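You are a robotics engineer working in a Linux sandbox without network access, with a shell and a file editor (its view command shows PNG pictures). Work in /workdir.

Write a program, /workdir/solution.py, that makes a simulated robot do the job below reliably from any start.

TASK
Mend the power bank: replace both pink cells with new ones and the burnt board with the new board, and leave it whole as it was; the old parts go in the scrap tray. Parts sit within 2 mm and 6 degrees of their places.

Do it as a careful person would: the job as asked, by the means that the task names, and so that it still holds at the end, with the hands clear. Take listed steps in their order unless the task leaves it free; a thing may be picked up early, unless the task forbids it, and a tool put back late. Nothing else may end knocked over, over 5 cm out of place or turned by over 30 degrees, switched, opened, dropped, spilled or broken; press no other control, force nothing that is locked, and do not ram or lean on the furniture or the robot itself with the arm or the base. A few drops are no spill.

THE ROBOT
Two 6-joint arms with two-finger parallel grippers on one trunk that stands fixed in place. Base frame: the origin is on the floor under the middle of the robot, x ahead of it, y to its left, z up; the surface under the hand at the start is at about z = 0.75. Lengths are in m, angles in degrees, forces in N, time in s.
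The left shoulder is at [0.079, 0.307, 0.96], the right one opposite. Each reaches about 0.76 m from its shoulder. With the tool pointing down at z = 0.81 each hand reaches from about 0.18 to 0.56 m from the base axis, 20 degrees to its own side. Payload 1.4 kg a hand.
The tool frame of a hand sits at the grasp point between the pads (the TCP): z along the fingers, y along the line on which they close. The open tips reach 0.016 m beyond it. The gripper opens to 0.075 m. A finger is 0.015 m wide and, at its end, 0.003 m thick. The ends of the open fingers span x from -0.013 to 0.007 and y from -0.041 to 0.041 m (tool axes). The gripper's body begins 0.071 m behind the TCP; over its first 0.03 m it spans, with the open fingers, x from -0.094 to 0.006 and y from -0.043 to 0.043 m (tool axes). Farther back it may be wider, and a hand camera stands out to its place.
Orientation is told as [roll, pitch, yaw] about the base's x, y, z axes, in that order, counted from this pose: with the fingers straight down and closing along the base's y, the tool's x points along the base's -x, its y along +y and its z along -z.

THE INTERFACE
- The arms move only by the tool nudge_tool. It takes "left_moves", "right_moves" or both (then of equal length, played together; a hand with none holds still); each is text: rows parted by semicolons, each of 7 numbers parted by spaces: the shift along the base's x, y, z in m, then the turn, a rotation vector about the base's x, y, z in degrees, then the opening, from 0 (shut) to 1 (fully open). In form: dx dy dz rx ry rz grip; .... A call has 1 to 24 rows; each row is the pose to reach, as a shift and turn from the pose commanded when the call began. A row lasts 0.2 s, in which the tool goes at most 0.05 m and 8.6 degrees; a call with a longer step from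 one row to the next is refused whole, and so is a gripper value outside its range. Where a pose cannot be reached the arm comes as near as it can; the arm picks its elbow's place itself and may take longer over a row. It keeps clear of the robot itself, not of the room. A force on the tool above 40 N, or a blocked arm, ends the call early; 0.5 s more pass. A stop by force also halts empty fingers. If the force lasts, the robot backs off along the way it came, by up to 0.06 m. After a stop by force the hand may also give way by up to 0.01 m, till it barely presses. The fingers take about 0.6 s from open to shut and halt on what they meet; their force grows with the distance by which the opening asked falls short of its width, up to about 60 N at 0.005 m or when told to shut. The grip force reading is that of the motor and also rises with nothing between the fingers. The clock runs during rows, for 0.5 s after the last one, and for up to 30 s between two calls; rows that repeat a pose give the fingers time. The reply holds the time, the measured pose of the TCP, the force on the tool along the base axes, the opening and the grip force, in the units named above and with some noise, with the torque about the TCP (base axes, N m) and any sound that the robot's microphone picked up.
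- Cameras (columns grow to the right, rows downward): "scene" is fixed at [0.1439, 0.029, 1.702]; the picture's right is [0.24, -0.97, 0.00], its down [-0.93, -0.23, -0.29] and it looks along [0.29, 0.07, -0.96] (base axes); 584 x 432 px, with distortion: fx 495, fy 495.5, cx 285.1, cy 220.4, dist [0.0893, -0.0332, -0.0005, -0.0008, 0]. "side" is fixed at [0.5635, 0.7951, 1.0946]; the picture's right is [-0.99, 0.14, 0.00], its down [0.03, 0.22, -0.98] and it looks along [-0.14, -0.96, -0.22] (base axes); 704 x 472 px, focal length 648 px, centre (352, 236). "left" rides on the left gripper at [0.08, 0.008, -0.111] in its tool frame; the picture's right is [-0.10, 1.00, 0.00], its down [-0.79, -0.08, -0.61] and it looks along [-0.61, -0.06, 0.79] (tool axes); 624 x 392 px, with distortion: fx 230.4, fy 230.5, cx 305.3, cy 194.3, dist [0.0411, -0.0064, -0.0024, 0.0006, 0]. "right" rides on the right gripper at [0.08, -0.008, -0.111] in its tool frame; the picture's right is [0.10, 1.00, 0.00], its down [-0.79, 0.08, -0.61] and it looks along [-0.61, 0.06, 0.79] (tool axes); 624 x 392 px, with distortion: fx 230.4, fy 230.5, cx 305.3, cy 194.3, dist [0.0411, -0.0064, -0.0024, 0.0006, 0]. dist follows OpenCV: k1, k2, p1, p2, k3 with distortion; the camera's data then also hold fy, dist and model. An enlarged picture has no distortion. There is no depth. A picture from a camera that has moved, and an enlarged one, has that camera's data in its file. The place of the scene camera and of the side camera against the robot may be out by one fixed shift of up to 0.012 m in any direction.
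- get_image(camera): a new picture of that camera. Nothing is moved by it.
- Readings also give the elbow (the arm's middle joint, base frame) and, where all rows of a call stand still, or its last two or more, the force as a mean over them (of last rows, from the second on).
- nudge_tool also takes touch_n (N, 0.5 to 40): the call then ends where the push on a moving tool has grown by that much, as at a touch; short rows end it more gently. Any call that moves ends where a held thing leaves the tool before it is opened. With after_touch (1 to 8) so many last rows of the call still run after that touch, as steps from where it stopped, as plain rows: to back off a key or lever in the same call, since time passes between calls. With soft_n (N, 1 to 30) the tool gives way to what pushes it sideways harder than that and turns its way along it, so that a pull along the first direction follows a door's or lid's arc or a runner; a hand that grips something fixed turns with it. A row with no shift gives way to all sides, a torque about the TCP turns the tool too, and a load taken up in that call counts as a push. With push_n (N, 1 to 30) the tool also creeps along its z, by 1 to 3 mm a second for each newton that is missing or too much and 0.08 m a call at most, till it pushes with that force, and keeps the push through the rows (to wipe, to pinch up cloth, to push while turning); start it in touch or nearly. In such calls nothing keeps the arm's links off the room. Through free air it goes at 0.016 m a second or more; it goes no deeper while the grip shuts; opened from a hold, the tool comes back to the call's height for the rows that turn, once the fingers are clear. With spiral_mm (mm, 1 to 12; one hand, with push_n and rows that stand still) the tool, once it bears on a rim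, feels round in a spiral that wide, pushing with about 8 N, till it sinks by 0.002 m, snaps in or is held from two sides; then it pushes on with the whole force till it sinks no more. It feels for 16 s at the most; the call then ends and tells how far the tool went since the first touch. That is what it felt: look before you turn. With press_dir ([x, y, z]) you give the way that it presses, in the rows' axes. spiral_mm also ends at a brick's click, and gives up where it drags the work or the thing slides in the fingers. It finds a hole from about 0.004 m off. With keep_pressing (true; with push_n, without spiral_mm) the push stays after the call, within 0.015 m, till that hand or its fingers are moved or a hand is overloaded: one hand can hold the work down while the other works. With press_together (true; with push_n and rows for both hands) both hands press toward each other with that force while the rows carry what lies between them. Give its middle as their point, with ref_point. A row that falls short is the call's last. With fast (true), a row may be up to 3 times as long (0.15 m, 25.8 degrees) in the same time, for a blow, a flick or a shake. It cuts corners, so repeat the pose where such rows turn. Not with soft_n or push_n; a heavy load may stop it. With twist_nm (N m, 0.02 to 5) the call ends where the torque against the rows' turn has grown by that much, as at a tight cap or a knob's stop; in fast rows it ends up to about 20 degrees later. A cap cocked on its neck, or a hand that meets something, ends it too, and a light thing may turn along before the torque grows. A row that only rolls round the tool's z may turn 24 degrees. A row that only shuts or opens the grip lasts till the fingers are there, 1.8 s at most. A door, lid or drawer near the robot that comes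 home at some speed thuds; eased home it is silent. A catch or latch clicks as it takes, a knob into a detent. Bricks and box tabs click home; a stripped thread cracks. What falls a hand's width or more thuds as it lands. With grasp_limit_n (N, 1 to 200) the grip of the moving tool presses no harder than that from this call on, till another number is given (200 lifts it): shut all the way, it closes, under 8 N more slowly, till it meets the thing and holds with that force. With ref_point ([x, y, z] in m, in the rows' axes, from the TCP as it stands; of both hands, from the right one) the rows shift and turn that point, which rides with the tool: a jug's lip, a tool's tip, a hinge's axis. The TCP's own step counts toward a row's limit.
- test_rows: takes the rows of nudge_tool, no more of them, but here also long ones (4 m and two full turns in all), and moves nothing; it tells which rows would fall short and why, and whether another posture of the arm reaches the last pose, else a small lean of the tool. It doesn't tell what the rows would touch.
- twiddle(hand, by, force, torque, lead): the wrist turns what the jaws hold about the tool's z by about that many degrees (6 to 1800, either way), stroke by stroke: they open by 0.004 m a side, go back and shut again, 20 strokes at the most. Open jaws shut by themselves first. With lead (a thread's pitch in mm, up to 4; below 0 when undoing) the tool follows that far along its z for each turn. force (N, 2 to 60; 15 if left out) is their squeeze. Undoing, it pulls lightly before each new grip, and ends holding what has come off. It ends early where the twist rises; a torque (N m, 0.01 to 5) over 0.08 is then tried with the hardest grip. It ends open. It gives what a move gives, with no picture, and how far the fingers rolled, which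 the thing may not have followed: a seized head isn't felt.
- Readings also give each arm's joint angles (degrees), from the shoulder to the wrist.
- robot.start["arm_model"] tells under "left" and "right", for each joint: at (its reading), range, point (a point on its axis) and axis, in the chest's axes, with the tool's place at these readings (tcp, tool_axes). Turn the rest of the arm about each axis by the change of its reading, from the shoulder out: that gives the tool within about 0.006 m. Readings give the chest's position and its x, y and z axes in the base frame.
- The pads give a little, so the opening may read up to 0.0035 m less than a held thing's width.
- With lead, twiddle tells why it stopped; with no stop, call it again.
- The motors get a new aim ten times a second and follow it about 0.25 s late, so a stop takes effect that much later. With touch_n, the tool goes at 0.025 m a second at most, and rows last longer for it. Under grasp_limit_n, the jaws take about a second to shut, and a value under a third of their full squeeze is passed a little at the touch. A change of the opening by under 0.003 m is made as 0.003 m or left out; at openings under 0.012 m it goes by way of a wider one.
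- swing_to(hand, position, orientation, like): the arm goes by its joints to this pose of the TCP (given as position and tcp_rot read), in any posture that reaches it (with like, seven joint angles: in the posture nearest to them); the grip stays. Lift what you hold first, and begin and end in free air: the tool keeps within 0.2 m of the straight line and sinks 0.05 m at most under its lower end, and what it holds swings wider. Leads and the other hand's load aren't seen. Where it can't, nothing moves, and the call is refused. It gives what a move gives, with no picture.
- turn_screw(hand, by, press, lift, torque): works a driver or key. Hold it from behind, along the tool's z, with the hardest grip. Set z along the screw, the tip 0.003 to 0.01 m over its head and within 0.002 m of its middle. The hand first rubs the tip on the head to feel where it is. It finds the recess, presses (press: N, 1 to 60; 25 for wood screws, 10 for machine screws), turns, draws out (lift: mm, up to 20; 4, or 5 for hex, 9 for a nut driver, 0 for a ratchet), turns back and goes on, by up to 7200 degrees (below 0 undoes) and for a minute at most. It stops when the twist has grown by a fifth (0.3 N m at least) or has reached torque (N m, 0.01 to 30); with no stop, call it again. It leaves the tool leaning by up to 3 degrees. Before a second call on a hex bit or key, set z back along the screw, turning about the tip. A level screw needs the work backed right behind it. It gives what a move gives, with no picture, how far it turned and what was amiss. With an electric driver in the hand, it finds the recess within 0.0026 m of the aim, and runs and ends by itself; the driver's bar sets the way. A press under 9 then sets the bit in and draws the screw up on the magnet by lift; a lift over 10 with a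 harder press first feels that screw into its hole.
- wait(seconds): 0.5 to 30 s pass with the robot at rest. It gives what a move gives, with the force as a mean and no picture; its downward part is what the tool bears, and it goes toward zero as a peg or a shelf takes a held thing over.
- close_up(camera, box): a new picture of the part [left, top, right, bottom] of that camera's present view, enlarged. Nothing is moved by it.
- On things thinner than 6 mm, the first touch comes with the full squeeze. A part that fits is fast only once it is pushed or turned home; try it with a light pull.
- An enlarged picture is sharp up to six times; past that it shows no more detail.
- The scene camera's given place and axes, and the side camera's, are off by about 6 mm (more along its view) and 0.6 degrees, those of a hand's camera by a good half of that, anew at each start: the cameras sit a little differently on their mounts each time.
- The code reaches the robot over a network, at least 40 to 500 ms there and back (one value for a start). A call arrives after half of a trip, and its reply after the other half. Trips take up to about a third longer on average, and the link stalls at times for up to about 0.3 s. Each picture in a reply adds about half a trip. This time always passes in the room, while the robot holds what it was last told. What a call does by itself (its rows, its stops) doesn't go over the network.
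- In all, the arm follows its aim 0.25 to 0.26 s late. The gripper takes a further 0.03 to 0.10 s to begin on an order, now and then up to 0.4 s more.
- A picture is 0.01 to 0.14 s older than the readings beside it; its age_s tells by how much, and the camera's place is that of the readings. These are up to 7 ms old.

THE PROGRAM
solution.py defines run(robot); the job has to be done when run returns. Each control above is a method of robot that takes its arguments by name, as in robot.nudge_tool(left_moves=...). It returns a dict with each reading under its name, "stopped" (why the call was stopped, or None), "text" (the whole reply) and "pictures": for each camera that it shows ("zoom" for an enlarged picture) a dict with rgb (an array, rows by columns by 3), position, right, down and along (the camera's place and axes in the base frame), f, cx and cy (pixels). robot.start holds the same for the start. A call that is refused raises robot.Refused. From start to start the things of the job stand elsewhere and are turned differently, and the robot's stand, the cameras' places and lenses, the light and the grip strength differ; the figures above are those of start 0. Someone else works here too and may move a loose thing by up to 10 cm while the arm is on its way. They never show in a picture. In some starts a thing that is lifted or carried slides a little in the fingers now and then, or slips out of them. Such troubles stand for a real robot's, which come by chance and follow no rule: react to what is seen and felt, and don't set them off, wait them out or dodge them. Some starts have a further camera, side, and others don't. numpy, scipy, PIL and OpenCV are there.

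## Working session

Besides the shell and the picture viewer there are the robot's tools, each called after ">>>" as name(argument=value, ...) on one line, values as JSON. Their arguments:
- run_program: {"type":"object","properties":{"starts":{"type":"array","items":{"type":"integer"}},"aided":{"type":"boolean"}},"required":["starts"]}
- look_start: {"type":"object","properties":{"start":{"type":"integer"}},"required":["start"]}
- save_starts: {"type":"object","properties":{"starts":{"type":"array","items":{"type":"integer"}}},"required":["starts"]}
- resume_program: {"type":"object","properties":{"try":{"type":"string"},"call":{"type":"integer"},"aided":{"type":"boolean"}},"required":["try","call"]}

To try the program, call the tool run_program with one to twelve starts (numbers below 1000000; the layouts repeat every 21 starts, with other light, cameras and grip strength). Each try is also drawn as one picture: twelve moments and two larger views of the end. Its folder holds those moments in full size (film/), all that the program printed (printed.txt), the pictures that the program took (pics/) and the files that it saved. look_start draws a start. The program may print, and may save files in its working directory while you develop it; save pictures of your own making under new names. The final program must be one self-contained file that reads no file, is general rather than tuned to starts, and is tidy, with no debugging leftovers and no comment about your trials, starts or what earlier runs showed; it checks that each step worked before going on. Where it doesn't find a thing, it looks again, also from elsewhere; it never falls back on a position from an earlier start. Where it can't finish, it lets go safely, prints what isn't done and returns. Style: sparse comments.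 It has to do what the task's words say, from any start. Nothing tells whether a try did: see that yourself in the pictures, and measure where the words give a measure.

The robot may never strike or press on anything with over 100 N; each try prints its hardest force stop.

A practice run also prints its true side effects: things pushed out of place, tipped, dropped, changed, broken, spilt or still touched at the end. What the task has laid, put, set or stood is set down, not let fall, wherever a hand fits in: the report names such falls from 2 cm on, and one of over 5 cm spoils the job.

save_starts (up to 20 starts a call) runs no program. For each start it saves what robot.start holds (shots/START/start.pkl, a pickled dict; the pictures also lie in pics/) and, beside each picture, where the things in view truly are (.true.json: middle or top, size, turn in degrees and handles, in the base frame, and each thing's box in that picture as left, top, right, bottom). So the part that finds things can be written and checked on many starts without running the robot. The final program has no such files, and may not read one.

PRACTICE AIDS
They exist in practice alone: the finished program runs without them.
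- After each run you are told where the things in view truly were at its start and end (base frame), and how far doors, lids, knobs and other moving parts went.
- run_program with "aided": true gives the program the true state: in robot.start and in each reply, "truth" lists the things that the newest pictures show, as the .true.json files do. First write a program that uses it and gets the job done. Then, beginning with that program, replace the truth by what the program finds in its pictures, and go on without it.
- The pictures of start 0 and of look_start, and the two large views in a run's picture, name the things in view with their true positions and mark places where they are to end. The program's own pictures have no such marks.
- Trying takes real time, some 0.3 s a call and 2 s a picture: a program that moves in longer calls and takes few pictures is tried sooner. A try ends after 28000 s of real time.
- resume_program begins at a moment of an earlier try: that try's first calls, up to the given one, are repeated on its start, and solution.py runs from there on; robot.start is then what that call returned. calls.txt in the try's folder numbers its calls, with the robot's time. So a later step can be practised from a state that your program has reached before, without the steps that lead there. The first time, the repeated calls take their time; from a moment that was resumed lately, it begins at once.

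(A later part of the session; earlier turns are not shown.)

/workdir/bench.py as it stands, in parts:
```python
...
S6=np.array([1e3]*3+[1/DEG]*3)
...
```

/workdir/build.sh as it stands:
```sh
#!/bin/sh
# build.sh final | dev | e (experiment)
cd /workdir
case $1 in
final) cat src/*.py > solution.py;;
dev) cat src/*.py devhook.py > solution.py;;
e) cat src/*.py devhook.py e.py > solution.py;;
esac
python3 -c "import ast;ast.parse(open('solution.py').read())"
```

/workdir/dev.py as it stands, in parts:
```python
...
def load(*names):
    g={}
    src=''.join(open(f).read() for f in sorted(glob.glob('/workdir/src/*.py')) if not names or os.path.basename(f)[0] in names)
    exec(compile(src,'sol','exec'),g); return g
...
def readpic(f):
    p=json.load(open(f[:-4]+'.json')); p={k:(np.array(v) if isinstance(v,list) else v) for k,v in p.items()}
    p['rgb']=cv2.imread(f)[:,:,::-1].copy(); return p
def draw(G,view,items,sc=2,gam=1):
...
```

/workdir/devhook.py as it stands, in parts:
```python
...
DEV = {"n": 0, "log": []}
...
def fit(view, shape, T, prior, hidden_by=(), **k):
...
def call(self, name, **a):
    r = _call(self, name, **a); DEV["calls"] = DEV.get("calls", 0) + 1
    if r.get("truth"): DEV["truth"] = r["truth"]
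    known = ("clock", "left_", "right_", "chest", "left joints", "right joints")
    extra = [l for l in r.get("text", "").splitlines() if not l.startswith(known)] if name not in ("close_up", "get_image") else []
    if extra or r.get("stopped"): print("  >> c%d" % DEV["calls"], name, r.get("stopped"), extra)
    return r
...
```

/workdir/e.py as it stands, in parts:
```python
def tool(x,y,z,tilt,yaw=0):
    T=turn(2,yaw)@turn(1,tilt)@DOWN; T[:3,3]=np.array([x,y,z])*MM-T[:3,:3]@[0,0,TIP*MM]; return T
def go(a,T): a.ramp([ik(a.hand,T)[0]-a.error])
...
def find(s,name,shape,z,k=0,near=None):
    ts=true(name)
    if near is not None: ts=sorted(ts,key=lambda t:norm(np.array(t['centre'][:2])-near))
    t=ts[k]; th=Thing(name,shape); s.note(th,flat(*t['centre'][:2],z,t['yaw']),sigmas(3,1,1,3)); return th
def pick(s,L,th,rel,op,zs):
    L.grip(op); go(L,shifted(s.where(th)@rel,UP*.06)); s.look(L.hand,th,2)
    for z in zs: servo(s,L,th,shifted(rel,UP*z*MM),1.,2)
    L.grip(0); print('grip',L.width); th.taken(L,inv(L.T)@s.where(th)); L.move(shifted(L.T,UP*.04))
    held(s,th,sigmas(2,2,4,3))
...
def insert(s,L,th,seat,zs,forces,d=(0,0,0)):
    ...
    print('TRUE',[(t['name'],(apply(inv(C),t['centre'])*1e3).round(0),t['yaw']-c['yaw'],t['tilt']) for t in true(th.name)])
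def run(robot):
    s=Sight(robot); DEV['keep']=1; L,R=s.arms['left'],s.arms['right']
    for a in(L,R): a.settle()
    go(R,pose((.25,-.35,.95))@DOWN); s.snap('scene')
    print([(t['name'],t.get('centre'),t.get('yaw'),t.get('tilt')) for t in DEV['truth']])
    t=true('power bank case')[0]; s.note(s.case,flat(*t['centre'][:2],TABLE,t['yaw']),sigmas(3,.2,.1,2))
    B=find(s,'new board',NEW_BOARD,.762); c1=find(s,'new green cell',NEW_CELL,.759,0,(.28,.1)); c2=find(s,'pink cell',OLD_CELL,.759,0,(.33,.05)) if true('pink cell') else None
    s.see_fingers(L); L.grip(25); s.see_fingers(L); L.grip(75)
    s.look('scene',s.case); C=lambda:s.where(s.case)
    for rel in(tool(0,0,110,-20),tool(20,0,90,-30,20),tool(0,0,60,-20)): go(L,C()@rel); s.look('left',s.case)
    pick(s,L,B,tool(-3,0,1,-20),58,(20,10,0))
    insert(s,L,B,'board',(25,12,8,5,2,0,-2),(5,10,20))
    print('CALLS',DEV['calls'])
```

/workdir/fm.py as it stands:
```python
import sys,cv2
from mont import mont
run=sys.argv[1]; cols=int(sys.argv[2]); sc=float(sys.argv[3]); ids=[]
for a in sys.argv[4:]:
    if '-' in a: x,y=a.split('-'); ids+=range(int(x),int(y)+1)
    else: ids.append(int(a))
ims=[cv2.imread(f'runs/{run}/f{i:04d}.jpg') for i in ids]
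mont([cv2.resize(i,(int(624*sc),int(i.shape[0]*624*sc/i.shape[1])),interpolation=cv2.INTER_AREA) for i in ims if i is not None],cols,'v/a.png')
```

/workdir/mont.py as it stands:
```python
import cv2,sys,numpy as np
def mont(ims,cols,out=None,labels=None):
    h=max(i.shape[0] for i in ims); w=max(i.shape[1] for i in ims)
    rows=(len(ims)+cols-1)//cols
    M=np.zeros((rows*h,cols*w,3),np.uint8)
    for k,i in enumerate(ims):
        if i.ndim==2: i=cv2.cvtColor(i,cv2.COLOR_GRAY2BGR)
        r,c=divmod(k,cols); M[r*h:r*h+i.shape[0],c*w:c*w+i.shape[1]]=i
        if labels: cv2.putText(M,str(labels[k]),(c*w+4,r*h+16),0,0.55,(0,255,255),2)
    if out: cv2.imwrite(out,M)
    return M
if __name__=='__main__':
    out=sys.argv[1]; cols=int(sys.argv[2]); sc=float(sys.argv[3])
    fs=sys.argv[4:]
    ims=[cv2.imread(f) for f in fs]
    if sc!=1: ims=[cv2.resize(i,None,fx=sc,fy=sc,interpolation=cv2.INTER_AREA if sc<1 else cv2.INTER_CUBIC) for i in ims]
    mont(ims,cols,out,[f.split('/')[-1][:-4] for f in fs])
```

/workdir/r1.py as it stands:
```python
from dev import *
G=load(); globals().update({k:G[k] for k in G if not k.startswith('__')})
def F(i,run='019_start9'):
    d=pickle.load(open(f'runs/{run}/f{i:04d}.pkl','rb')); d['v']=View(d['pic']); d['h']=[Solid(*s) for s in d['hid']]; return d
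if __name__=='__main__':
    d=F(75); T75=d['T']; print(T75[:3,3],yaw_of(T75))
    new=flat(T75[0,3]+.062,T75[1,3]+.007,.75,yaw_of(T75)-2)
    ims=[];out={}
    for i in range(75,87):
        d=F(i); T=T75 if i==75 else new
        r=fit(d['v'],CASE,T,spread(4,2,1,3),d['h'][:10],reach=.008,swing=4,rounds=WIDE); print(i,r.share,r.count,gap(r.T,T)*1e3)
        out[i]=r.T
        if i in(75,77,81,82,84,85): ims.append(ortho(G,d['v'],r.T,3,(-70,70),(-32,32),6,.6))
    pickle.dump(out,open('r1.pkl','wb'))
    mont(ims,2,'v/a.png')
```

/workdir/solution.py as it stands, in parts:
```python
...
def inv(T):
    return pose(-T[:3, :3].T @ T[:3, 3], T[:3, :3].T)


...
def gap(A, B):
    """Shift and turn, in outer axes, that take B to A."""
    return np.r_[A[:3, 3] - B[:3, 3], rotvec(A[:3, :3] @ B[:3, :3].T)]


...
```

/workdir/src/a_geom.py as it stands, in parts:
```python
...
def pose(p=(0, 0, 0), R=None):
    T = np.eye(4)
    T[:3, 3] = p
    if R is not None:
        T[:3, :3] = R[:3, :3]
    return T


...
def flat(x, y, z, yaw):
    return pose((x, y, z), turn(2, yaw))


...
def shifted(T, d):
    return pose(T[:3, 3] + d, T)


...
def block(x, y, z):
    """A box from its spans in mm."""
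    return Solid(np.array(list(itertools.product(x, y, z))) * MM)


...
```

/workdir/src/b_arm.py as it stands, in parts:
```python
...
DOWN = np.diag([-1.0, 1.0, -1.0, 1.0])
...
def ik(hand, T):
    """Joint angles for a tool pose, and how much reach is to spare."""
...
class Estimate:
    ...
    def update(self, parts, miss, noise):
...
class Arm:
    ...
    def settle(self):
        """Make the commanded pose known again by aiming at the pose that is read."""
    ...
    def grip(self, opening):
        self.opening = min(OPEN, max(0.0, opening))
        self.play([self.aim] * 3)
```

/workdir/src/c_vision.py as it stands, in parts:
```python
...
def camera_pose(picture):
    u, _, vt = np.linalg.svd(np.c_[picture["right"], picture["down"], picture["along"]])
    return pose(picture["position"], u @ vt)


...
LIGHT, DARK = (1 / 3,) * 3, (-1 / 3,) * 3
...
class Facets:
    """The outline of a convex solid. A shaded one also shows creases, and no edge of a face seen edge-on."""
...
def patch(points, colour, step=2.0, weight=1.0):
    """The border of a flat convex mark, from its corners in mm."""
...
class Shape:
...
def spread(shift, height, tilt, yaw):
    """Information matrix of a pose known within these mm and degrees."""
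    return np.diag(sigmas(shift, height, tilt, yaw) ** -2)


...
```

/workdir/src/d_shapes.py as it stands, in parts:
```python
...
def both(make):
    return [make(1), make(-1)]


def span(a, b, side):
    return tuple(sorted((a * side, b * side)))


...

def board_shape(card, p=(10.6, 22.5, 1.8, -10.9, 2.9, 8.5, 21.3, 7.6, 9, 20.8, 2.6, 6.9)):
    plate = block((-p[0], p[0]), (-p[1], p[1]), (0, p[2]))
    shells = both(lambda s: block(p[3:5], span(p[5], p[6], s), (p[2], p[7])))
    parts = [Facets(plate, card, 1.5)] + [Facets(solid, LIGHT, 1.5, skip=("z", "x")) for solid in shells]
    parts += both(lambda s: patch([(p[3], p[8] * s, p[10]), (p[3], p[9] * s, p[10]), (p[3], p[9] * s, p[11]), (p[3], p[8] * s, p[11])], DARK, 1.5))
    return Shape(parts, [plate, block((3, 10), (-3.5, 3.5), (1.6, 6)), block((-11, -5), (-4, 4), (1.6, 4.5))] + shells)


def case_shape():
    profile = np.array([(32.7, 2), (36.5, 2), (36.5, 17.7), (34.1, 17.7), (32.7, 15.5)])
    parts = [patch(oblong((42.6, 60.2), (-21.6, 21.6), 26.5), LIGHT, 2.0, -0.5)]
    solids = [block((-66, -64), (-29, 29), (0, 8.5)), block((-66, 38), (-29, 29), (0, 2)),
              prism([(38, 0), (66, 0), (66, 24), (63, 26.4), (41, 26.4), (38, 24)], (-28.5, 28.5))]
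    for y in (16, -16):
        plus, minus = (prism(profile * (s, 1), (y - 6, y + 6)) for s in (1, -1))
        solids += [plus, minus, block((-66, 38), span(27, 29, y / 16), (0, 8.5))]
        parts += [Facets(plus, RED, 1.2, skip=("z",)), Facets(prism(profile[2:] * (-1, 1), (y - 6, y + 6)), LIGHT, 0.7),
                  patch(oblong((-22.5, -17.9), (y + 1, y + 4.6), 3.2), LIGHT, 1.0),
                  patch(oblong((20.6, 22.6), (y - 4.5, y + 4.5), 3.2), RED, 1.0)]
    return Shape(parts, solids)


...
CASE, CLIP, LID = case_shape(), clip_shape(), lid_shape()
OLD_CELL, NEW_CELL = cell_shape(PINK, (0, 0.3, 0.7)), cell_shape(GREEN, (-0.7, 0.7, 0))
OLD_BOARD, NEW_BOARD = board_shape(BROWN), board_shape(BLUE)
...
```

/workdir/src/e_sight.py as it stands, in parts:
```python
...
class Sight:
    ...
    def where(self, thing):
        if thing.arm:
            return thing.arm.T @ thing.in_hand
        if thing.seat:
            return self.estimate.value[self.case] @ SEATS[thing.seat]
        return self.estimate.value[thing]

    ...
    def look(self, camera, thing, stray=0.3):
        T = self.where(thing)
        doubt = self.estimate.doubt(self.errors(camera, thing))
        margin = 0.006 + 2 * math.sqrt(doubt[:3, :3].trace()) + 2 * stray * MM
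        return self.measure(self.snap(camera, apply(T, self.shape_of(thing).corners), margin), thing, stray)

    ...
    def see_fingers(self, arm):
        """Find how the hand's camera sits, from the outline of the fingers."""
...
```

View /workdir/v/a.png

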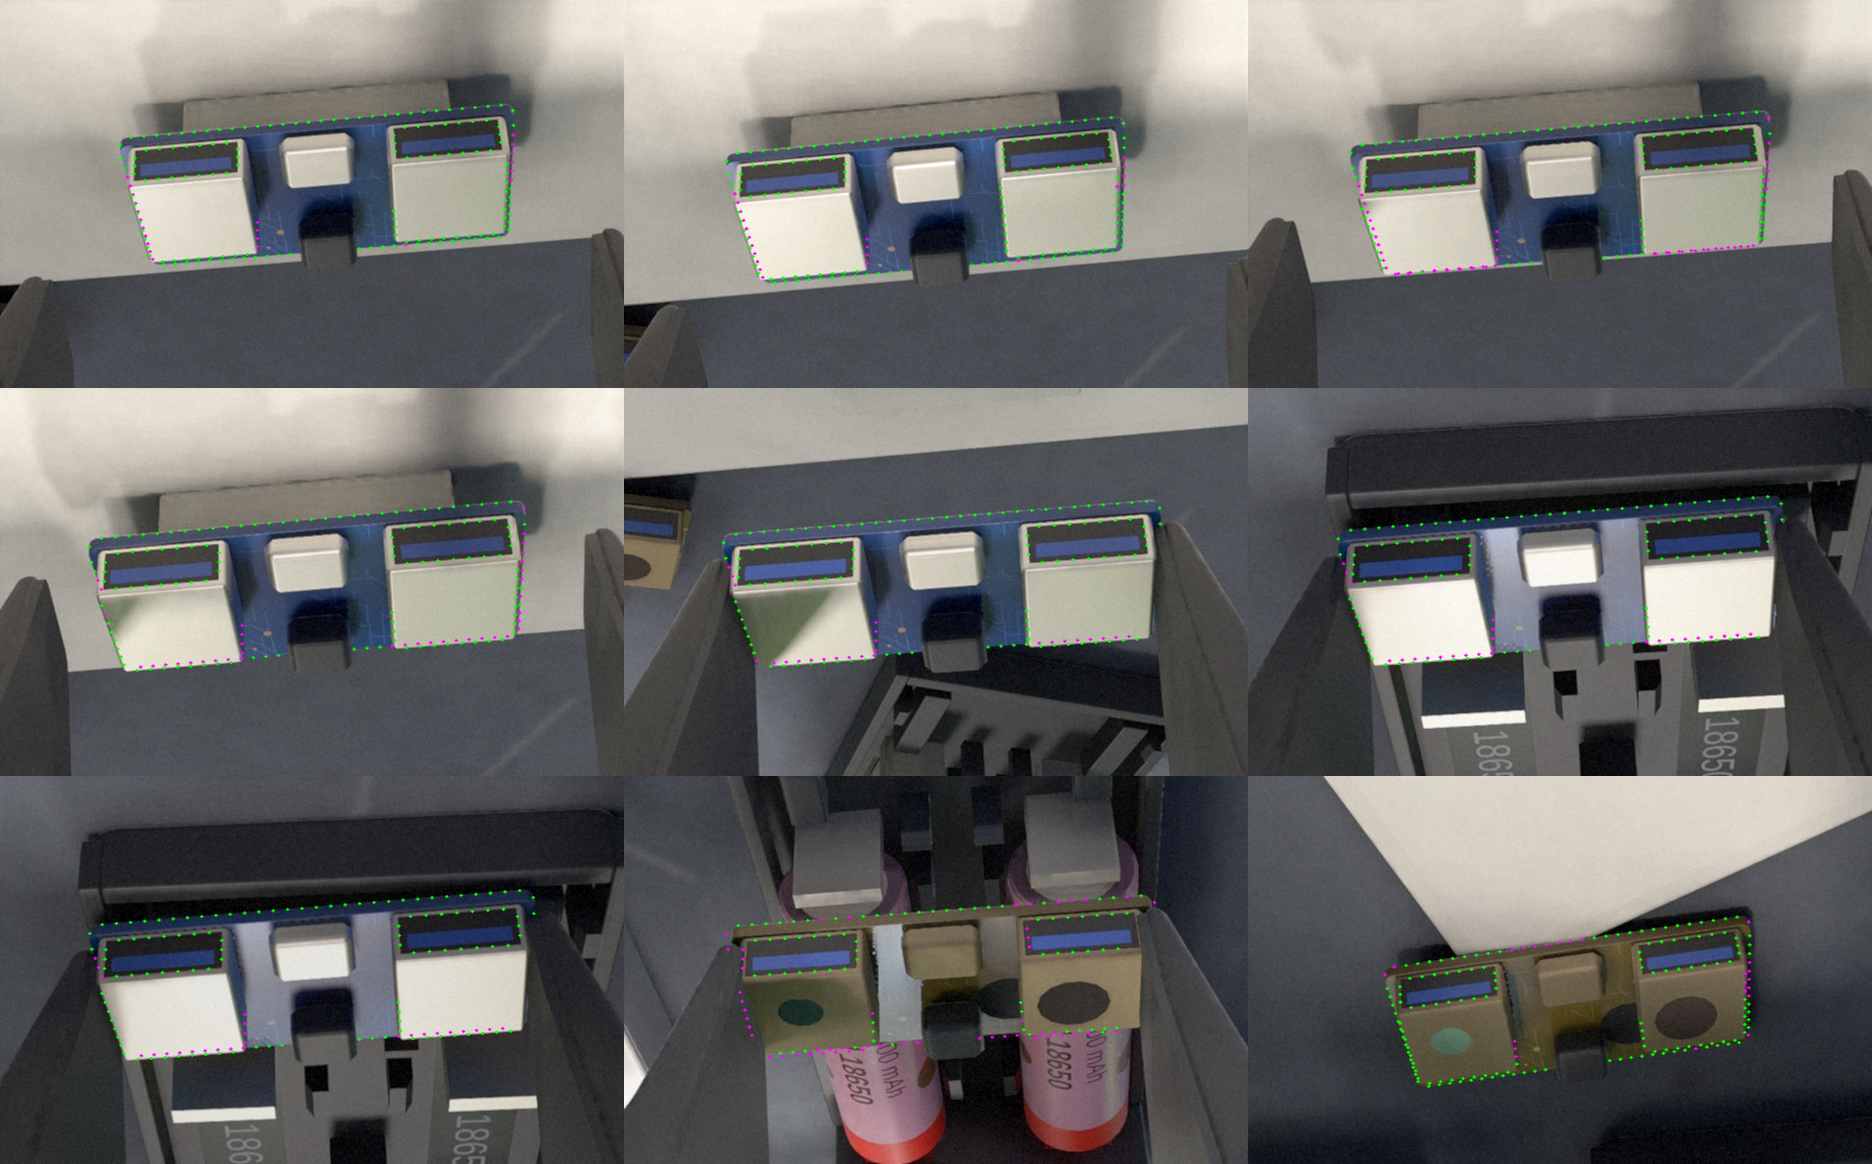

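```bash
cd /workdir && python3 - <<'E'
s=open('/workdir/src/d_shapes.py').read()
a=s.index('def board_shape'); b=s.index('def case_shape')
s=s[:a]+'''def board_shape(card):
    plate = block((-10.5, 10.5), (-22.5, 22.5), (0, 1.8))
    shells = both(lambda s: block((-10.7, 2.6), span(8.4, 21.2, s), (1.8, 7.8)))
    parts = [Facets(plate, card, 1.5)] + [Facets(solid, LIGHT, 1.5, skip=("z", "x")) for solid in shells]
    parts += both(lambda s: patch([(-10.7, y * s, z) for y, z in ((8.9, 2.2), (20.7, 2.2), (20.7, 6.9), (8.9, 6.9))], DARK, 1.5))
    return Shape(parts, [plate, block((3, 10), (-3.5, 3.5), (1.6, 6)), block((-11, -5), (-4, 4), (1.6, 4.5))] + shells)


'''+s[b:]
open('/workdir/src/d_shapes.py','w').write(s)
s=open('/workdir/e.py').read()
s=s[:s.index("    B=find(")]+'''    B=find(s,'new board',NEW_BOARD,.762); c1=find(s,'pink cell',OLD_CELL,.759,0,(.33,.05)); c2=find(s,'pink cell',OLD_CELL,.759,0,(.52,.1))
    K=find(s,'yellow cell clip',CLIP,.768); D=find(s,'white power bank lid',LID,.75)
    s.see_fingers(L); L.grip(25); s.see_fingers(L); L.grip(75)
    s.look('scene',s.case); C=lambda:s.where(s.case)
    for rel in(tool(0,0,110,-20),tool(20,0,90,-30,20),tool(0,0,60,-20)): go(L,C()@rel); s.look('left',s.case)
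    pick(s,L,c1,tool(-8,0,-3,-20),32,(20,10,0))
    insert(s,L,c1,'left cell',(28,17,12,8,4,0),(5,10,20)); print('CALLS',DEV['calls'])
    pick(s,L,c2,tool(-8,0,-3,-20),32,(20,10,0))
    insert(s,L,c2,'right cell',(28,17,12,8,4,0),(5,10,20)); print('CALLS',DEV['calls'])
    pick(s,L,B,tool(4,0,0,-20),58,(20,10,0))
    insert(s,L,B,'board',(25,12,8,5,2,0),(5,10,20)); print('CALLS',DEV['calls'])
    pick(s,L,K,tool(0,0,9,-20),64,(20,10,0))
    insert(s,L,K,'clip',(25,15,8,4,0),(5,10,20)); print('CALLS',DEV['calls'])
    pick(s,L,D,tool(8,0,8,-20),75,(25,12,0))
    insert(s,L,D,'lid',(30,21,14,8,4,0),(5,10,20)); print('CALLS',DEV['calls'])
'''
open('/workdir/e.py','w').write(s)
E
./build.sh e
```

```text
(no output)
```

>>> resume_program(try="019_start9", call=232, aided=true)

```text
start 9: the program crashed; ended at 294 s after 37 calls; force stops 0; side effects: pb spent1 is still touched; picture: runs/021_start9/film.png
truly, at the start (base frame, m): power bank case middle [0.412, -0.057, 0.763], turned -92.0 degrees; new board middle [0.439, 0.094, 0.766], turned -70.0 degrees; new green cell middle [0.559, -0.13, 0.759], turned 34.0 degrees; new green cell middle [0.282, 0.107, 0.759], turned -116.0 degrees; white power bank lid middle [0.412, -0.043, 0.768], turned -92.0 degrees; burnt board middle [0.413, -0.006, 0.763], turned -92.0 degrees; scrap tray top [0.405, -0.215, 0.754], turned -90.0 degrees; red scrap tray middle [0.405, -0.215, 0.765], turned -90.0 degrees; white spares tray middle [0.414, 0.128, 0.756], turned -70.0 degrees; large water bottle middle [0.638, -0.371, 0.907], turned -50.0 degrees; blue bottle cap middle [0.638, -0.371, 1.061], turned -50.0 degrees; warmer switch middle [0.587, 0.064, 0.783], slid to -0.0 (shut 0.0, open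 0.016)
truly, at the end (base frame, m): power bank case middle [0.474, -0.048, 0.763], turned -94.0 degrees; new board middle [0.439, 0.094, 0.766], turned -70.0 degrees; new green cell middle [0.559, -0.13, 0.759], turned 34.0 degrees; new green cell middle [0.282, 0.107, 0.759], turned -116.0 degrees; yellow cell clip middle [0.327, -0.029, 0.775], turned -90.0 degrees; white power bank lid middle [0.326, -0.031, 0.759], turned -92.0 degrees; pink cell middle [0.497, -0.057, 0.825], turned -93.0 degrees; pink cell middle [0.525, 0.104, 0.759], turned -93.0 degrees; burnt board middle [0.387, 0.039, 0.757], turned -92.0 degrees; scrap tray top [0.405, -0.215, 0.754], turned -90.0 degrees; warmer switch middle [0.587, 0.064, 0.783], slid to -0.0 (shut 0.0, open 0.016); white spares tray middle [0.414, 0.128, 0.756], turned -70.0 degrees; red scrap tray middle [0.405, -0.215, 0.765], turned -90.0 degrees; screen warmer middle [0.67, 0.13, 0.785], turned -90.0 degrees; white glue spreader middle [0.75, -0.111, 0.753], turned -82.0 degrees; glue tin lid middle [0.82, -0.1, 0.767], turned -90.0 degrees
truly, parts that move: warmer switch slides from 0 (shut) to 16 (open) mm: -0 at the start, -0 to -0 on the way, -0 at the end
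ap tray', [0.405, -0.215, 0.765], -90.0, 0), ('antistatic brush', [0.518, 0.499, 0.804], -86.0, 90), ('white spares tray', [0.414, 0.128, 0.756], -70.0, 0), ('clear beaker', [0.595, 0.405, 0.853], -90.0, 0), ('large water bottle', [0.638, -0.371, 0.907], -50.0, 0), ('blue bottle cap', [0.638, -0.371, 1.061], -50.0, 0)]
   fit 1 c8 left see_fingers: 0.87 131 [ 0.6 -1.  -1.5 -0.1 -0.4  0. ] chi 1.2
   fit 2 c10 left see_fingers: 0.90 84 [-0.  -0.  -0.1 -0.  -0.3  0. ] chi 1.2
   fit 3 c12 scene measure:power bank 0.82 249 [-11.7 -12.8  18.1  -0.6   0.2   0.2] chi 2.2
   fit 4 c15 left measure:power bank 0.90 287 [-3.3 10.9 -1.7  2.   2.2 -0.5] chi 2.9
   fit 5 c17 left measure:power bank 0.10 33 [12.2 -4.1  6.5 -0.3 -1.  -0.2] chi 6.2
   fit 6 c19 left measure:power bank 0.82 251 [ 6.7 -1.8  4.3  0.3  0.   0.2] chi 4.8
   fit 7 c22 left measure:pink cell 0.87 100 [ 3.5  0.2 -1.6  0.5 -0.1  0. ] chi 1.5
   fit 8 c24 left measure:pink cell 0.89 103 [-0.3  0.2 -0.6  0.1  0.   0. ] chi 0.6
  servo [ 1.2 -1.1 -0.4  0.   0.  -0.3]
   fit 9 c26 left measure:pink cell 0.89 102 [-0.5 -0.3 -0.1  0.1  0.1 -0.1] chi 0.6
  servo [ 1.2 -0.8  2.4 -0.3 -0.3  0.1]
   fit 10 c28 left measure:pink cell 0.88 101 [-0.1 -0.5  0.1  0.  -0.  -0.1] chi 0.7
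  servo [-0.6 -1.1 -0.9 -0.2 -0.1 -0.2]
   fit 11 c30 left measure:pink cell 0.89 103 [ 0.3  0.2 -0.2  0.   0.1 -0. ] chi 0.5
  servo [0.5 0.4 0.1 0.2 0.1 0.2]
   fit 12 c32 left measure:pink cell 0.86 103 [ 0.2  0.5  0.1 -0.  -0.   0.2] chi 0.7
  servo [ 0.5  0.   0.2 -0.1 -0.2  0.1]
grip 16.9
   fit 13 c35 left measure_held:pink cell 0.87 65 [ 0.9  0.7  0.1  0.1  0.1 -0.4] chi 0.6
in hand moved [ 0.7   0.89 -0.31  0.23  0.08  0.37]
   fit 14 c37 left measure:power bank 0.30 50 [-13.6  -3.6   0.2   0.1   0.4   4. ] chi 6.3
Traceback (most recent call last):
  File "solution.py", line 1063, in run
    insert(s,L,c1,'left cell',(28,17,12,8,4,0),(5,10,20)); print('CALLS',DEV['calls'])
    ~~~~~~^^^^^^^^^^^^^^^^^^^^^^^^^^^^^^^^^^^^^^^^^^^^^^^
  File "solution.py", line 1042, in insert
    L.move(goal(z),.006); s.look(L.hand,s.case); print('  at',z,off(s,th,seat),L.force)
    ~~~~~~^^^^^^^^^^^^^^
  File "solution.py", line 373, in move
    raise Trouble("a pose is out of reach")
<run_path>.Trouble: a pose is out of reach
```

```bash
cd /workdir && grep -v "^in hand" runs/021_start9/printed.txt | cut -c1-170 | sed 's/measure:power bank/case/; s/measure_held/held/; s/measure://; s/  */ /g' | head -230
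```

```text
[('power bank case', [0.474, -0.048, 0.763], -94.0, 0), ('new board', [0.439, 0.094, 0.766], -70.0, 0), ('new green cell', [0.559, -0.13, 0.759], 34.0, 0), ('new green ce
 fit 1 c8 left see_fingers: 0.87 131 [ 0.6 -1. -1.5 -0.1 -0.4 0. ] chi 1.2
 fit 2 c10 left see_fingers: 0.90 84 [-0. -0. -0.1 -0. -0.3 0. ] chi 1.2
 fit 3 c12 scene case 0.82 249 [-11.7 -12.8 18.1 -0.6 0.2 0.2] chi 2.2
 fit 4 c15 left case 0.90 287 [-3.3 10.9 -1.7 2. 2.2 -0.5] chi 2.9
 fit 5 c17 left case 0.10 33 [12.2 -4.1 6.5 -0.3 -1. -0.2] chi 6.2
 fit 6 c19 left case 0.82 251 [ 6.7 -1.8 4.3 0.3 0. 0.2] chi 4.8
 fit 7 c22 left pink cell 0.87 100 [ 3.5 0.2 -1.6 0.5 -0.1 0. ] chi 1.5
 fit 8 c24 left pink cell 0.89 103 [-0.3 0.2 -0.6 0.1 0. 0. ] chi 0.6
 servo [ 1.2 -1.1 -0.4 0. 0. -0.3]
 fit 9 c26 left pink cell 0.89 102 [-0.5 -0.3 -0.1 0.1 0.1 -0.1] chi 0.6
 servo [ 1.2 -0.8 2.4 -0.3 -0.3 0.1]
 fit 10 c28 left pink cell 0.88 101 [-0.1 -0.5 0.1 0. -0. -0.1] chi 0.7
 servo [-0.6 -1.1 -0.9 -0.2 -0.1 -0.2]
 fit 11 c30 left pink cell 0.89 103 [ 0.3 0.2 -0.2 0. 0.1 -0. ] chi 0.5
 servo [0.5 0.4 0.1 0.2 0.1 0.2]
 fit 12 c32 left pink cell 0.86 103 [ 0.2 0.5 0.1 -0. -0. 0.2] chi 0.7
 servo [ 0.5 0. 0.2 -0.1 -0.2 0.1]
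grip 16.9
 fit 13 c35 left held:pink cell 0.87 65 [ 0.9 0.7 0.1 0.1 0.1 -0.4] chi 0.6
 fit 14 c37 left case 0.30 50 [-13.6 -3.6 0.2 0.1 0.4 4. ] chi 6.3
Traceback (most recent call last):
 File "solution.py", line 1063, in run
 insert(s,L,c1,'left cell',(28,17,12,8,4,0),(5,10,20)); print('CALLS',DEV['calls'])
 ~~~~~~^^^^^^^^^^^^^^^^^^^^^^^^^^^^^^^^^^^^^^^^^^^^^^^
 File "solution.py", line 1042, in insert
 L.move(goal(z),.006); s.look(L.hand,s.case); print(' at',z,off(s,th,seat),L.force)
 ~~~~~~^^^^^^^^^^^^^^
 File "solution.py", line 373, in move
 raise Trouble("a pose is out of reach")
<run_path>.Trouble: a pose is out of reach
```

```bash
cd /workdir && cat > r6.py <<'E'
from r1 import *
from e_teardown import tool
import e_teardown; e_teardown.__dict__.update(G)
C=flat(.474,-.048,.75,-94)
for rel in(tool(0,0,110,-20),tool(20,0,90,-30,20),tool(0,0,60,-20),tool(-8,16,55,-20),tool(-8,16,10,-20),tool(-8,-16,10,-20)):
    print(ik('left',C@rel))
C=flat(.412,-.057,.75,-92)
for rel in(tool(20,0,110,0),tool(20,0,90,-20,30),tool(0,0,60,-20)): print(ik('left',C@rel))
E
python3 r6.py; grep -n "out of reach" runs/021_start9/* runs/020_start9/* | head -3; python3 fm.py 021_start9 3 0.8 4 5 6 12 13 14
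```

```text
(array([ 38.21,  72.17,  13.77,  82.49,  73.57, -54.12]), -0.002626564245712504)
(array([ 38.53,  51.88,  60.13,  42.81,  73.14, -31.67]), 0.04164526542399055)
(array([ 38.21,  66.29,  36.86,  65.28,  73.57, -54.12]), 0.010437458116997034)
(array([ 36.55,  73.29,  24.09,  71.54,  73.24, -55.82]), 0.0020897409786435617)
(array([ 36.55,  72.69,  35.53,  60.7 ,  73.24, -55.82]), 0.00927146962349823)
(array([ 38.48,  61.8 ,  57.13,  49.43,  73.62, -53.84]), 0.03649024540633272)
(array([ 50.28,  73.49,  13.77,  92.74,  90.  , -41.72]), -0.033783772101030785)
(array([ 46.39,  49.53,  62.26,  48.89,  84.72, -14.71]), 0.04550864536090837)
(array([ 43.61,  50.77,  66.46,  49.19,  75.18, -46.62]), 0.05357577998501273)
runs/021_start9/printed.txt:35:    raise Trouble("a pose is out of reach")
runs/021_start9/printed.txt:36:<run_path>.Trouble: a pose is out of reach
runs/021_start9/solution.py:339:            if reply["stopped"] or "out of reach" in reply["text"]:grep: runs/021_start9/film: Is a directory
grep: runs/021_start9/pics: Is a directory
grep: runs/020_start9/film: Is a directory
grep: runs/020_start9/pics: Is a directory
```

View /workdir/v/a.png

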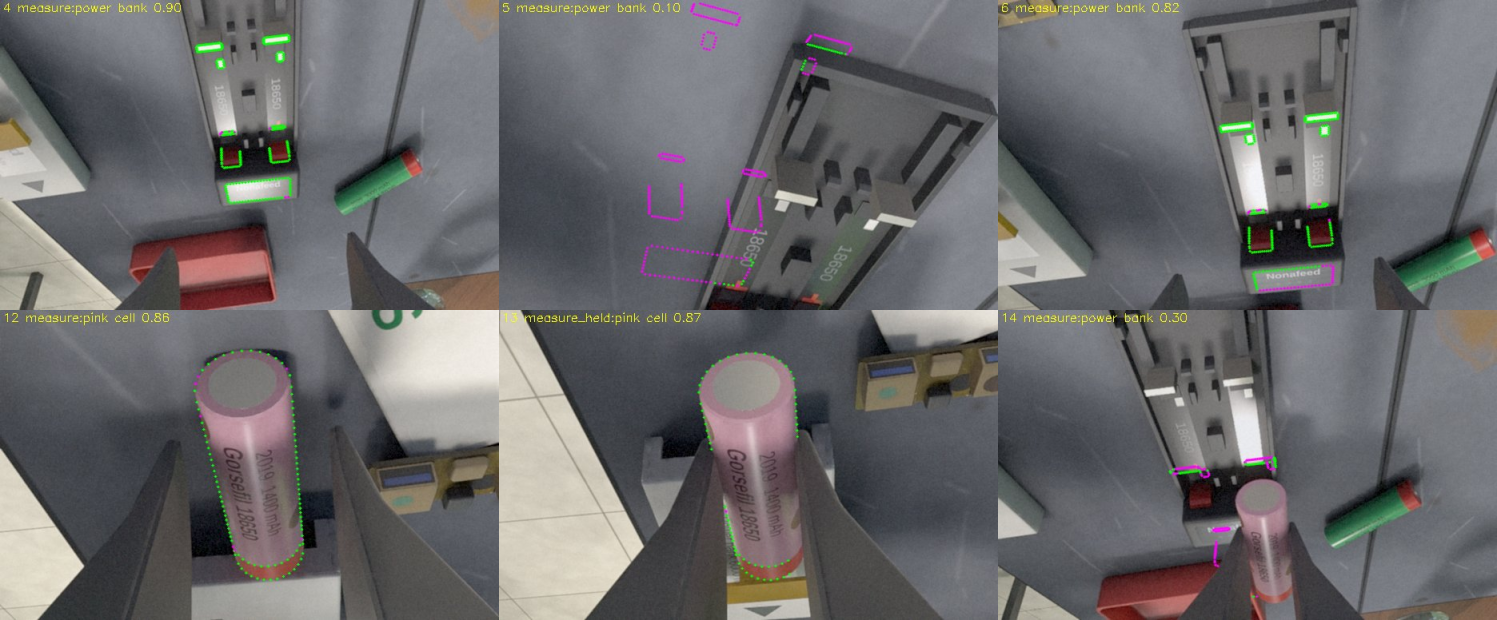

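```bash
cd /workdir && ls runs/021_start9/pics | tail -40 | grep png | tr '\n' ' '; cat > r6.py <<'E'
from bench import *
C=flat(.474,-.048,.75,-94)
fs=sorted(glob.glob('runs/021_start9/pics/*zoom*.png'))[-14:]
for i in (3,4,5,6,14):
    d=F(i,'021_start9'); p=readpic(fs[i-1]); g=camera_pose(p)
    best=max((fit(d['v'],CASE,shifted(d['T0'],np.array([x,y,0])),spread(30,15,3,6),d['h'],reach=.02,swing=8) for x in(-.03,0,.03) for y in(-.03,0,.03)),key=lambda r:r.merit)
    true=C@inv(best.T)@d['v'].T
    print(i,fs[i-1][-14:],p.get('age_s'),'%.2f'%best.merit,'true-given',gap(true,g)*S6,'est-given',gap(d['v'].T,g)*S6,'case est',gap(d['T0'],C)*S6)
E
python3 r6.py; tail -42 runs/021_start9/calls.txt | cut -c1-60 | tr '\n' ';'
```

```text
269_scene.png 270_left.png 271_right.png 275_scene.png 276_zoom.png 278_zoom.png 280_zoom.png 283_zoom.png 285_zoom.png 288_zoom.png 291_zoom.png 293_zoom.png 295_zoom.png 297_zoom.png 299_zoom.png 301_zoom.png 305_zoom.png 307_zoom.png 3 s/280_zoom.png 0.079 0.81 true-given [ 17.05   3.44 -17.75   0.6    0.34  -0.21] est-given [-0. -0.  0. -0.  0.  0.] case est [0. 0. 0. 0. 0. 0.]
4 s/283_zoom.png 0.039 0.90 true-given [-3.88 -4.73 -2.68 -1.73 -2.42  0.38] est-given [ 1.02 -1.72 -0.48  0.42  0.05  0.  ] case est [-1.03 -0.57  0.01  0.   -0.01  0.19]
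5 s/285_zoom.png 0.023 0.27 true-given [-62.76  -0.86  11.63   3.42  -5.     3.76] est-given [ 3.47 -9.73 -0.98 -1.28 -1.37  0.13] case est [ 3.18 -2.89  0.02  0.02  0.02 -0.12]
6 s/288_zoom.png 0.044 0.82 true-given [-7.52 -3.92 -6.93 -1.59 -1.77  0.14] est-given [ 2.62 -9.56 -1.52 -1.15 -1.6   0.2 ] case est [ 3.18 -2.89  0.02  0.02  0.02 -0.12]
14 s/307_zoom.png 0.036 0.67 true-given [ -9.6   23.17 -11.72   0.17  -5.44   2.08] est-given [  1.81 -10.42  -4.27  -1.28  -1.64   0.05] case est [ 5.43 -5.25  0.04  0.02  0.02 -0.16]
228 249.7 s close_up;229 252.6 s nudge_tool;230 252.7 s close_up;231 257.1 s nudge_tool;232 258.2 s nudge_tool;233 258.3 s get_image;234 258.5 s get_image;235 258.6 s get_image;236 259.5 s swing_to;237 260.3 s swing_to;238 261.6 s nudge_tool;239 261.7 s get_image;240 261.9 s close_up;241 263.7 s nudge_tool;242 263.8 s close_up;243 265.5 s nudge_tool;244 265.6 s close_up;245 270.1 s nudge_tool;246 271.1 s nudge_tool;247 271.2 s close_up;248 273.3 s nudge_tool;249 273.4 s close_up;250 275.5 s nudge_tool;251 275.6 s close_up;252 277.3 s nudge_tool;253 279.5 s nudge_tool;254 279.6 s close_up;255 281.6 s nudge_tool;256 281.7 s close_up;257 283.1 s nudge_tool;258 283.2 s close_up;259 284.6 s nudge_tool;260 284.7 s close_up;261 286.2 s nudge_tool;262 286.3 s close_up;263 287.8 s nudge_tool;264 287.9 s close_up;265 289.5 s nudge_tool;266 291.3 s nudge_tool;267 291.4 s close_up;268 294.1 s nudge_tool;269 294.2 s close_up;
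```

```bash
cd /workdir && cat > r6.py <<'E'
from bench import *
ims=[]
for i in (5,14):
    d=F(i,'021_start9')
    ims.append(draw(G,d['v'],[(CASE,d['T0'],[])],1.3,.6))
fs=sorted(glob.glob('runs/021_start9/pics/*zoom*.json'))
for f in fs[3:6]+fs[-1:]: print(json.load(open(f)))
mont(ims,2,'v/a.png')
E
python3 r6.py
```

```text
{'position': [0.4871, 0.0717, 0.9485], 'right': [0.9881, -0.1512, 0.0286], 'down': [-0.105, -0.5268, 0.8434], 'along': [-0.1125, -0.8364, -0.5365], 'f': 425.0, 'cx': 325.9, 'cy': 348.0, 'age_s': 0.039}
{'position': [0.4461, 0.0679, 0.9147], 'right': [0.9819, 0.1835, 0.047], 'down': [0.0298, -0.3947, 0.9183], 'along': [0.1871, -0.9003, -0.393], 'f': 625.2, 'cx': 261.7, 'cy': 515.3, 'age_s': 0.023}
{'position': [0.4912, 0.0734, 0.9068], 'right': [0.9865, -0.1636, 0.0118], 'down': [-0.0989, -0.5362, 0.8383], 'along': [-0.1309, -0.8281, -0.5451], 'f': 470.1, 'cx': 350.9, 'cy': 385.4, 'age_s': 0.044}
{'position': [0.4998, 0.0864, 0.8904], 'right': [0.9874, -0.1537, -0.0388], 'down': [-0.0567, -0.5712, 0.8189], 'along': [-0.148, -0.8063, -0.5727], 'f': 456.4, 'cx': 337.4, 'cy': 319.6, 'age_s': 0.036}
```

View /workdir/v/a.png

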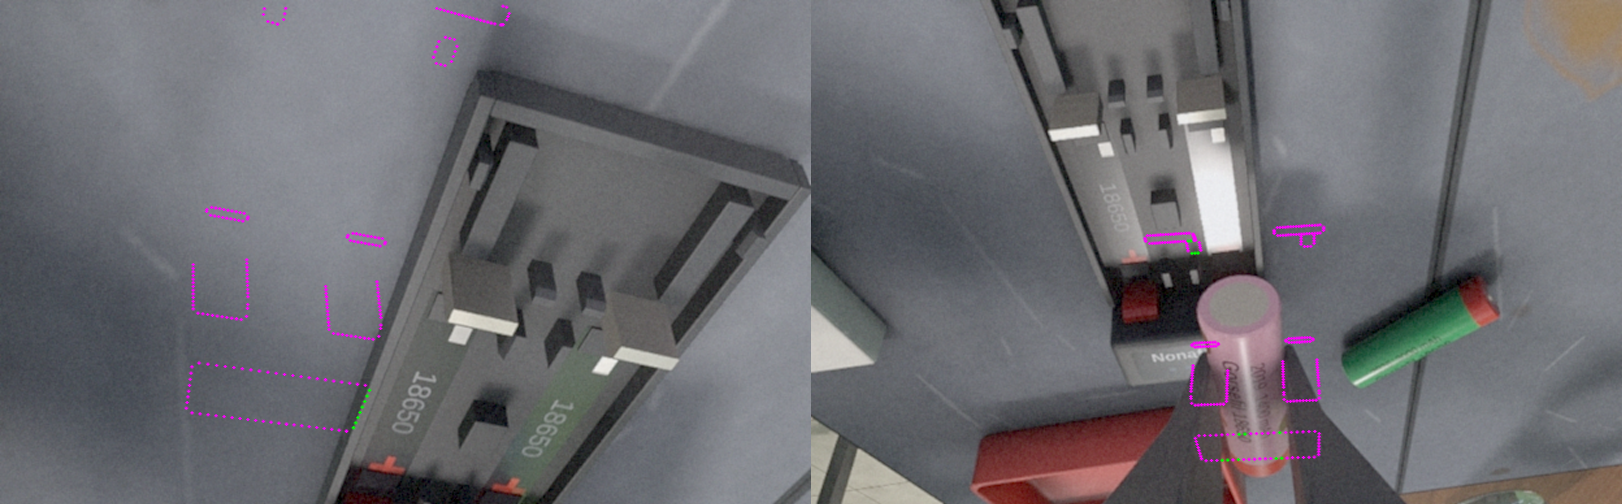

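```bash
cd /workdir && cp e.py e_insert.py && python3 - <<'E'
s=open('/workdir/e.py').read()
s=s[:s.index("def run(")]+'''def run(robot):
    s=Sight(robot); L,R=s.arms['left'],s.arms['right']
    for a in(L,R): a.settle()
    go(R,pose((.25,-.35,.95))@DOWN); C=flat(.474,-.048,.75,-94)
    for rel in(tool(0,0,110,-20),tool(20,0,90,-30,20),tool(0,0,60,-20),tool(-100,-130,60,-20),tool(-8,16,55,-20),tool(-100,-130,60,-20),tool(-8,20,55,-20),tool(-100,-130,60,-20),tool(-8,12,55,-20)):
        go(L,C@rel); print('aim',L.aim,'lag',L.aim-L.joints,s.link.now['left_joint angles'],s.link.now['clock'])
        for i in range(2):
            r=s.link.call('get_image',camera='left'); print('   pic',sorted(r)[:30] if i==9 else '',r['pictures']['left']['position'],r['pictures']['left'].get('age_s'),L.aim-L.joints)
        s.link.call('wait',seconds=1); print('   after',L.aim-L.joints,s.link.now['left_joint angles'])
'''
open('/workdir/e.py','w').write(s)
E
./build.sh e
```

```text
(no output)
```

>>> run_program(starts=[9])

```text
start 9: the program ran to its end; ended at 44 s after 40 calls; force stops 0; side effects: none; picture: runs/022_start9/film.png
truly, at the start (base frame, m): power bank case middle [0.412, -0.057, 0.763], turned -92.0 degrees; new board middle [0.439, 0.094, 0.766], turned -70.0 degrees; new green cell middle [0.559, -0.13, 0.759], turned 34.0 degrees; new green cell middle [0.282, 0.107, 0.759], turned -116.0 degrees; white power bank lid middle [0.412, -0.043, 0.768], turned -92.0 degrees; burnt board middle [0.413, -0.006, 0.763], turned -92.0 degrees; scrap tray top [0.405, -0.215, 0.754], turned -90.0 degrees; red scrap tray middle [0.405, -0.215, 0.765], turned -90.0 degrees; white spares tray middle [0.414, 0.128, 0.756], turned -70.0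 degrees; large water bottle middle [0.638, -0.371, 0.907], turned -50.0 degrees; blue bottle cap middle [0.638, -0.371, 1.061], turned -50.0 degrees; warmer switch middle [0.587, 0.064, 0.783], slid to -0.0 (shut 0.0, open 0.016)
truly, at the end (base frame, m): power bank case middle [0.412, -0.057, 0.763], turned -92.0 degrees; new board middle [0.439, 0.094, 0.766], turned -70.0 degrees; new green cell middle [0.559, -0.13, 0.759], turned 34.0 degrees; new green cell middle [0.282, 0.107, 0.759], turned -116.0 degrees; white power bank lid middle [0.412, -0.043, 0.768], turned -92.0 degrees; burnt board middle [0.413, -0.006, 0.763], turned -92.0 degrees; scrap tray top [0.405, -0.215, 0.754], turned -90.0 degrees; warmer switch middle [0.587, 0.064, 0.783], slid to -0.0 (shut 0.0, open 0.016); white spares tray middle [0.414, 0.128, 0.756], turned -70.0 degrees; red scrap tray middle [0.405, -0.215, 0.765], turned -90.0 degrees; screen warmer middle [0.67, 0.13, 0.785], turned -90.0 degrees; white glue spreader middle [0.75, -0.111, 0.753], turned -82.0 degrees; blue opening pick middle [0.589, 0.285, 0.75], turned -81.0 degrees; blue parts tray middle [0.84, 0.035, 0.758], turned -86.0 degrees; large water bottle middle [0.638, -0.371, 0.907], turned -50.0 degrees; blue bottle cap middle [0.638, -0.371, 1.061], turned -50.0 degrees
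truly, parts that move: warmer switch slides from 0 (shut) to 16 (open) mm: -0 at the start, -0 to -0 on the way, -0 at the end
5.8, 0.0, 109.1, 34.2, 73.4, -55.3] 19.4
   pic  [0.37 0.18 0.9 ] 0.045 [-0.19 -0.17 -0.24  0.18 -0.09 -0.39]
   pic  [0.37 0.18 0.9 ] 0.038 [-0.19 -0.17 -0.24  0.18 -0.09 -0.39]
   after [-0.21 -0.13 -0.2   0.07 -0.07 -0.31] [36.9, 25.7, 0.0, 109.1, 34.2, 73.4, -55.3]
aim [ 36.55  73.29  24.09  71.54  73.24 -55.82] lag [-0.26  0.43 -1.07 -0.38 -0.17 -0.52] [36.8, 72.8, 0.0, 25.3, 71.8, 73.4, -55.3] 23.5
   pic  [0.5  0.08 0.89] 0.014 [-0.26  0.43 -1.07 -0.38 -0.17 -0.52]
   pic  [0.5  0.08 0.89] 0.04 [-0.26  0.43 -1.07 -0.38 -0.17 -0.52]
   after [-0.26 -1.15 -1.03  0.03 -0.14 -0.5 ] [36.8, 74.4, 0.0, 25.2, 71.5, 73.4, -55.3]
aim [ 36.7   25.63 108.92  34.33  73.27 -55.66] lag [ 0.08 -0.35 -0.82  0.08 -0.13  0.  ] [36.6, 26.0, 0.0, 109.8, 34.2, 73.4, -55.7] 27.7
   pic  [0.36 0.18 0.89] 0.036 [ 0.08 -0.35 -0.82  0.08 -0.13  0.  ]
   pic  [0.36 0.18 0.89] 0.029 [ 0.08 -0.35 -0.82  0.08 -0.13  0.  ]
   after [ 0.05 -0.34 -0.94  0.11 -0.08 -0.  ] [36.7, 25.9, 0.0, 109.9, 34.2, 73.4, -55.7]
aim [ 36.32  78.41  13.77  76.81  73.2  -56.05] lag [-0.08  1.45 -4.85  1.   -0.23 -0.26] [36.4, 76.7, 0.0, 19.0, 75.7, 73.4, -55.8] 32.2
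   pic  [0.5  0.08 0.89] 0.023 [-0.08  1.45 -4.85  1.   -0.23 -0.26]
   pic  [0.5  0.08 0.88] 0.015 [-0.08  1.45 -4.85  1.   -0.23 -0.26]
   after [-0.08  1.07 -4.92  2.43 -0.28 -0.24] [36.4, 77.3, 0.0, 18.7, 74.4, 73.4, -55.8]
  >> c32 nudge_tool stopped in row 9 (left hand): the arm was blocked; the commanded pose is now the measured one ['stops so far: 1', 'stopped in row 9 (left hand): the arm was blocked; the commanded pose is now the measured one']
  >> c33 swing_to None ['stops so far: 1']
aim [ 36.32  25.95 112.3   32.8   73.31 -55.97] lag [ 0.09  0.08 -2.52  0.33 -0.06  0.06] [36.2, 25.8, 0.0, 114.9, 32.4, 73.4, -56.0] 37.9
   pic  [0.35 0.2  0.88] 0.035 [ 0.09  0.08 -2.52  0.33 -0.06  0.06]
   pic  [0.36 0.19 0.89] 0.028 [ 0.09  0.08 -2.52  0.33 -0.06  0.06]
  >> c36 wait None ['stops so far: 1']
   after [ 0.02 -0.03  0.22  0.09 -0.07  0.04] [36.3, 25.9, 0.0, 112.1, 32.7, 73.4, -56.0]
  >> c37 nudge_tool None ['stops so far: 1']
aim [ 36.78  70.09  30.48  68.28  73.29 -55.58] lag [ 0.2  -2.8   4.47 -3.34 -0.11  0.1 ] [36.6, 72.4, 0.0, 27.1, 71.0, 73.4, -55.6] 42.3
   pic  [0.5  0.08 0.89] 0.022 [ 0.2  -2.8   4.47 -3.34 -0.11  0.1 ]
   pic  [0.5  0.08 0.89] 0.015 [ 0.2  -2.8   4.47 -3.34 -0.11  0.1 ]
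  >> c40 wait None ['stops so far: 1']
   after [ 0.15 -0.38  1.05 -0.17 -0.09 -0.  ] [36.7, 70.6, 0.0, 29.2, 68.6, 73.4, -55.6]
```

```bash
cd /workdir && cat runs/022_start9/printed.txt | cut -c1-200 | head -20
```

```text
aim [ 38.21  72.17  13.77  82.49  73.57 -54.12] lag [-0.1   2.3  -4.32  1.92 -0.18 -0.07] [38.3, 69.6, 0.0, 18.6, 80.3, 73.7, -54.1] 7.7
   pic  [0.49 0.07 0.95] 0.023 [-0.1   2.3  -4.32  1.92 -0.18 -0.07]
   pic  [0.49 0.07 0.95] 0.015 [-0.1   2.3  -4.32  1.92 -0.18 -0.07]
   after [-0.1   2.96 -6.2   2.83 -0.21 -0.17] [38.3, 69.6, 0.0, 19.1, 80.2, 73.8, -54.0]
aim [ 38.53  51.88  60.13  42.81  73.14 -31.67] lag [ 0.02  1.01 -0.85  1.32  0.01  0.01] [38.5, 50.9, 0.0, 60.9, 41.6, 73.2, -31.7] 11.5
   pic  [0.45 0.06 0.91] 0.013 [ 0.02  1.01 -0.85  1.32  0.01  0.01]
   pic  [0.44 0.06 0.91] 0.039 [ 0.02  1.01 -0.85  1.32  0.01  0.01]
   after [ 0.07  0.84 -1.1   0.65 -0.03  0.03] [38.5, 51.1, 0.0, 61.2, 42.2, 73.2, -31.7]
aim [ 38.21  66.29  36.86  65.28  73.57 -54.12] lag [ 0.02  0.52 -0.6   0.43  0.25 -0.18] [38.2, 65.8, 0.0, 37.4, 64.9, 73.4, -53.9] 15.2
   pic  [0.49 0.07 0.9 ] 0.037 [ 0.02  0.52 -0.6   0.43  0.25 -0.18]
   pic  [0.49 0.07 0.9 ] 0.039 [ 0.02  0.52 -0.6   0.43  0.25 -0.18]
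   after [-0.05  0.43 -0.44  0.32  0.15 -0.23] [38.3, 65.9, 0.0, 37.2, 65.0, 73.4, -53.8]
aim [ 36.7   25.63 108.92  34.33  73.27 -55.66] lag [-0.19 -0.17 -0.24  0.18 -0.09 -0.39] [36.9, 25.8, 0.0, 109.1, 34.2, 73.4, -55.3] 19.4
   pic  [0.37 0.18 0.9 ] 0.045 [-0.19 -0.17 -0.24  0.18 -0.09 -0.39]
   pic  [0.37 0.18 0.9 ] 0.038 [-0.19 -0.17 -0.24  0.18 -0.09 -0.39]
   after [-0.21 -0.13 -0.2   0.07 -0.07 -0.31] [36.9, 25.7, 0.0, 109.1, 34.2, 73.4, -55.3]
aim [ 36.55  73.29  24.09  71.54  73.24 -55.82] lag [-0.26  0.43 -1.07 -0.38 -0.17 -0.52] [36.8, 72.8, 0.0, 25.3, 71.8, 73.4, -55.3] 23.5
   pic  [0.5  0.08 0.89] 0.014 [-0.26  0.43 -1.07 -0.38 -0.17 -0.52]
   pic  [0.5  0.08 0.89] 0.04 [-0.26  0.43 -1.07 -0.38 -0.17 -0.52]
   after [-0.26 -1.15 -1.03  0.03 -0.14 -0.5 ] [36.8, 74.4, 0.0, 25.2, 71.5, 73.4, -55.3]
```

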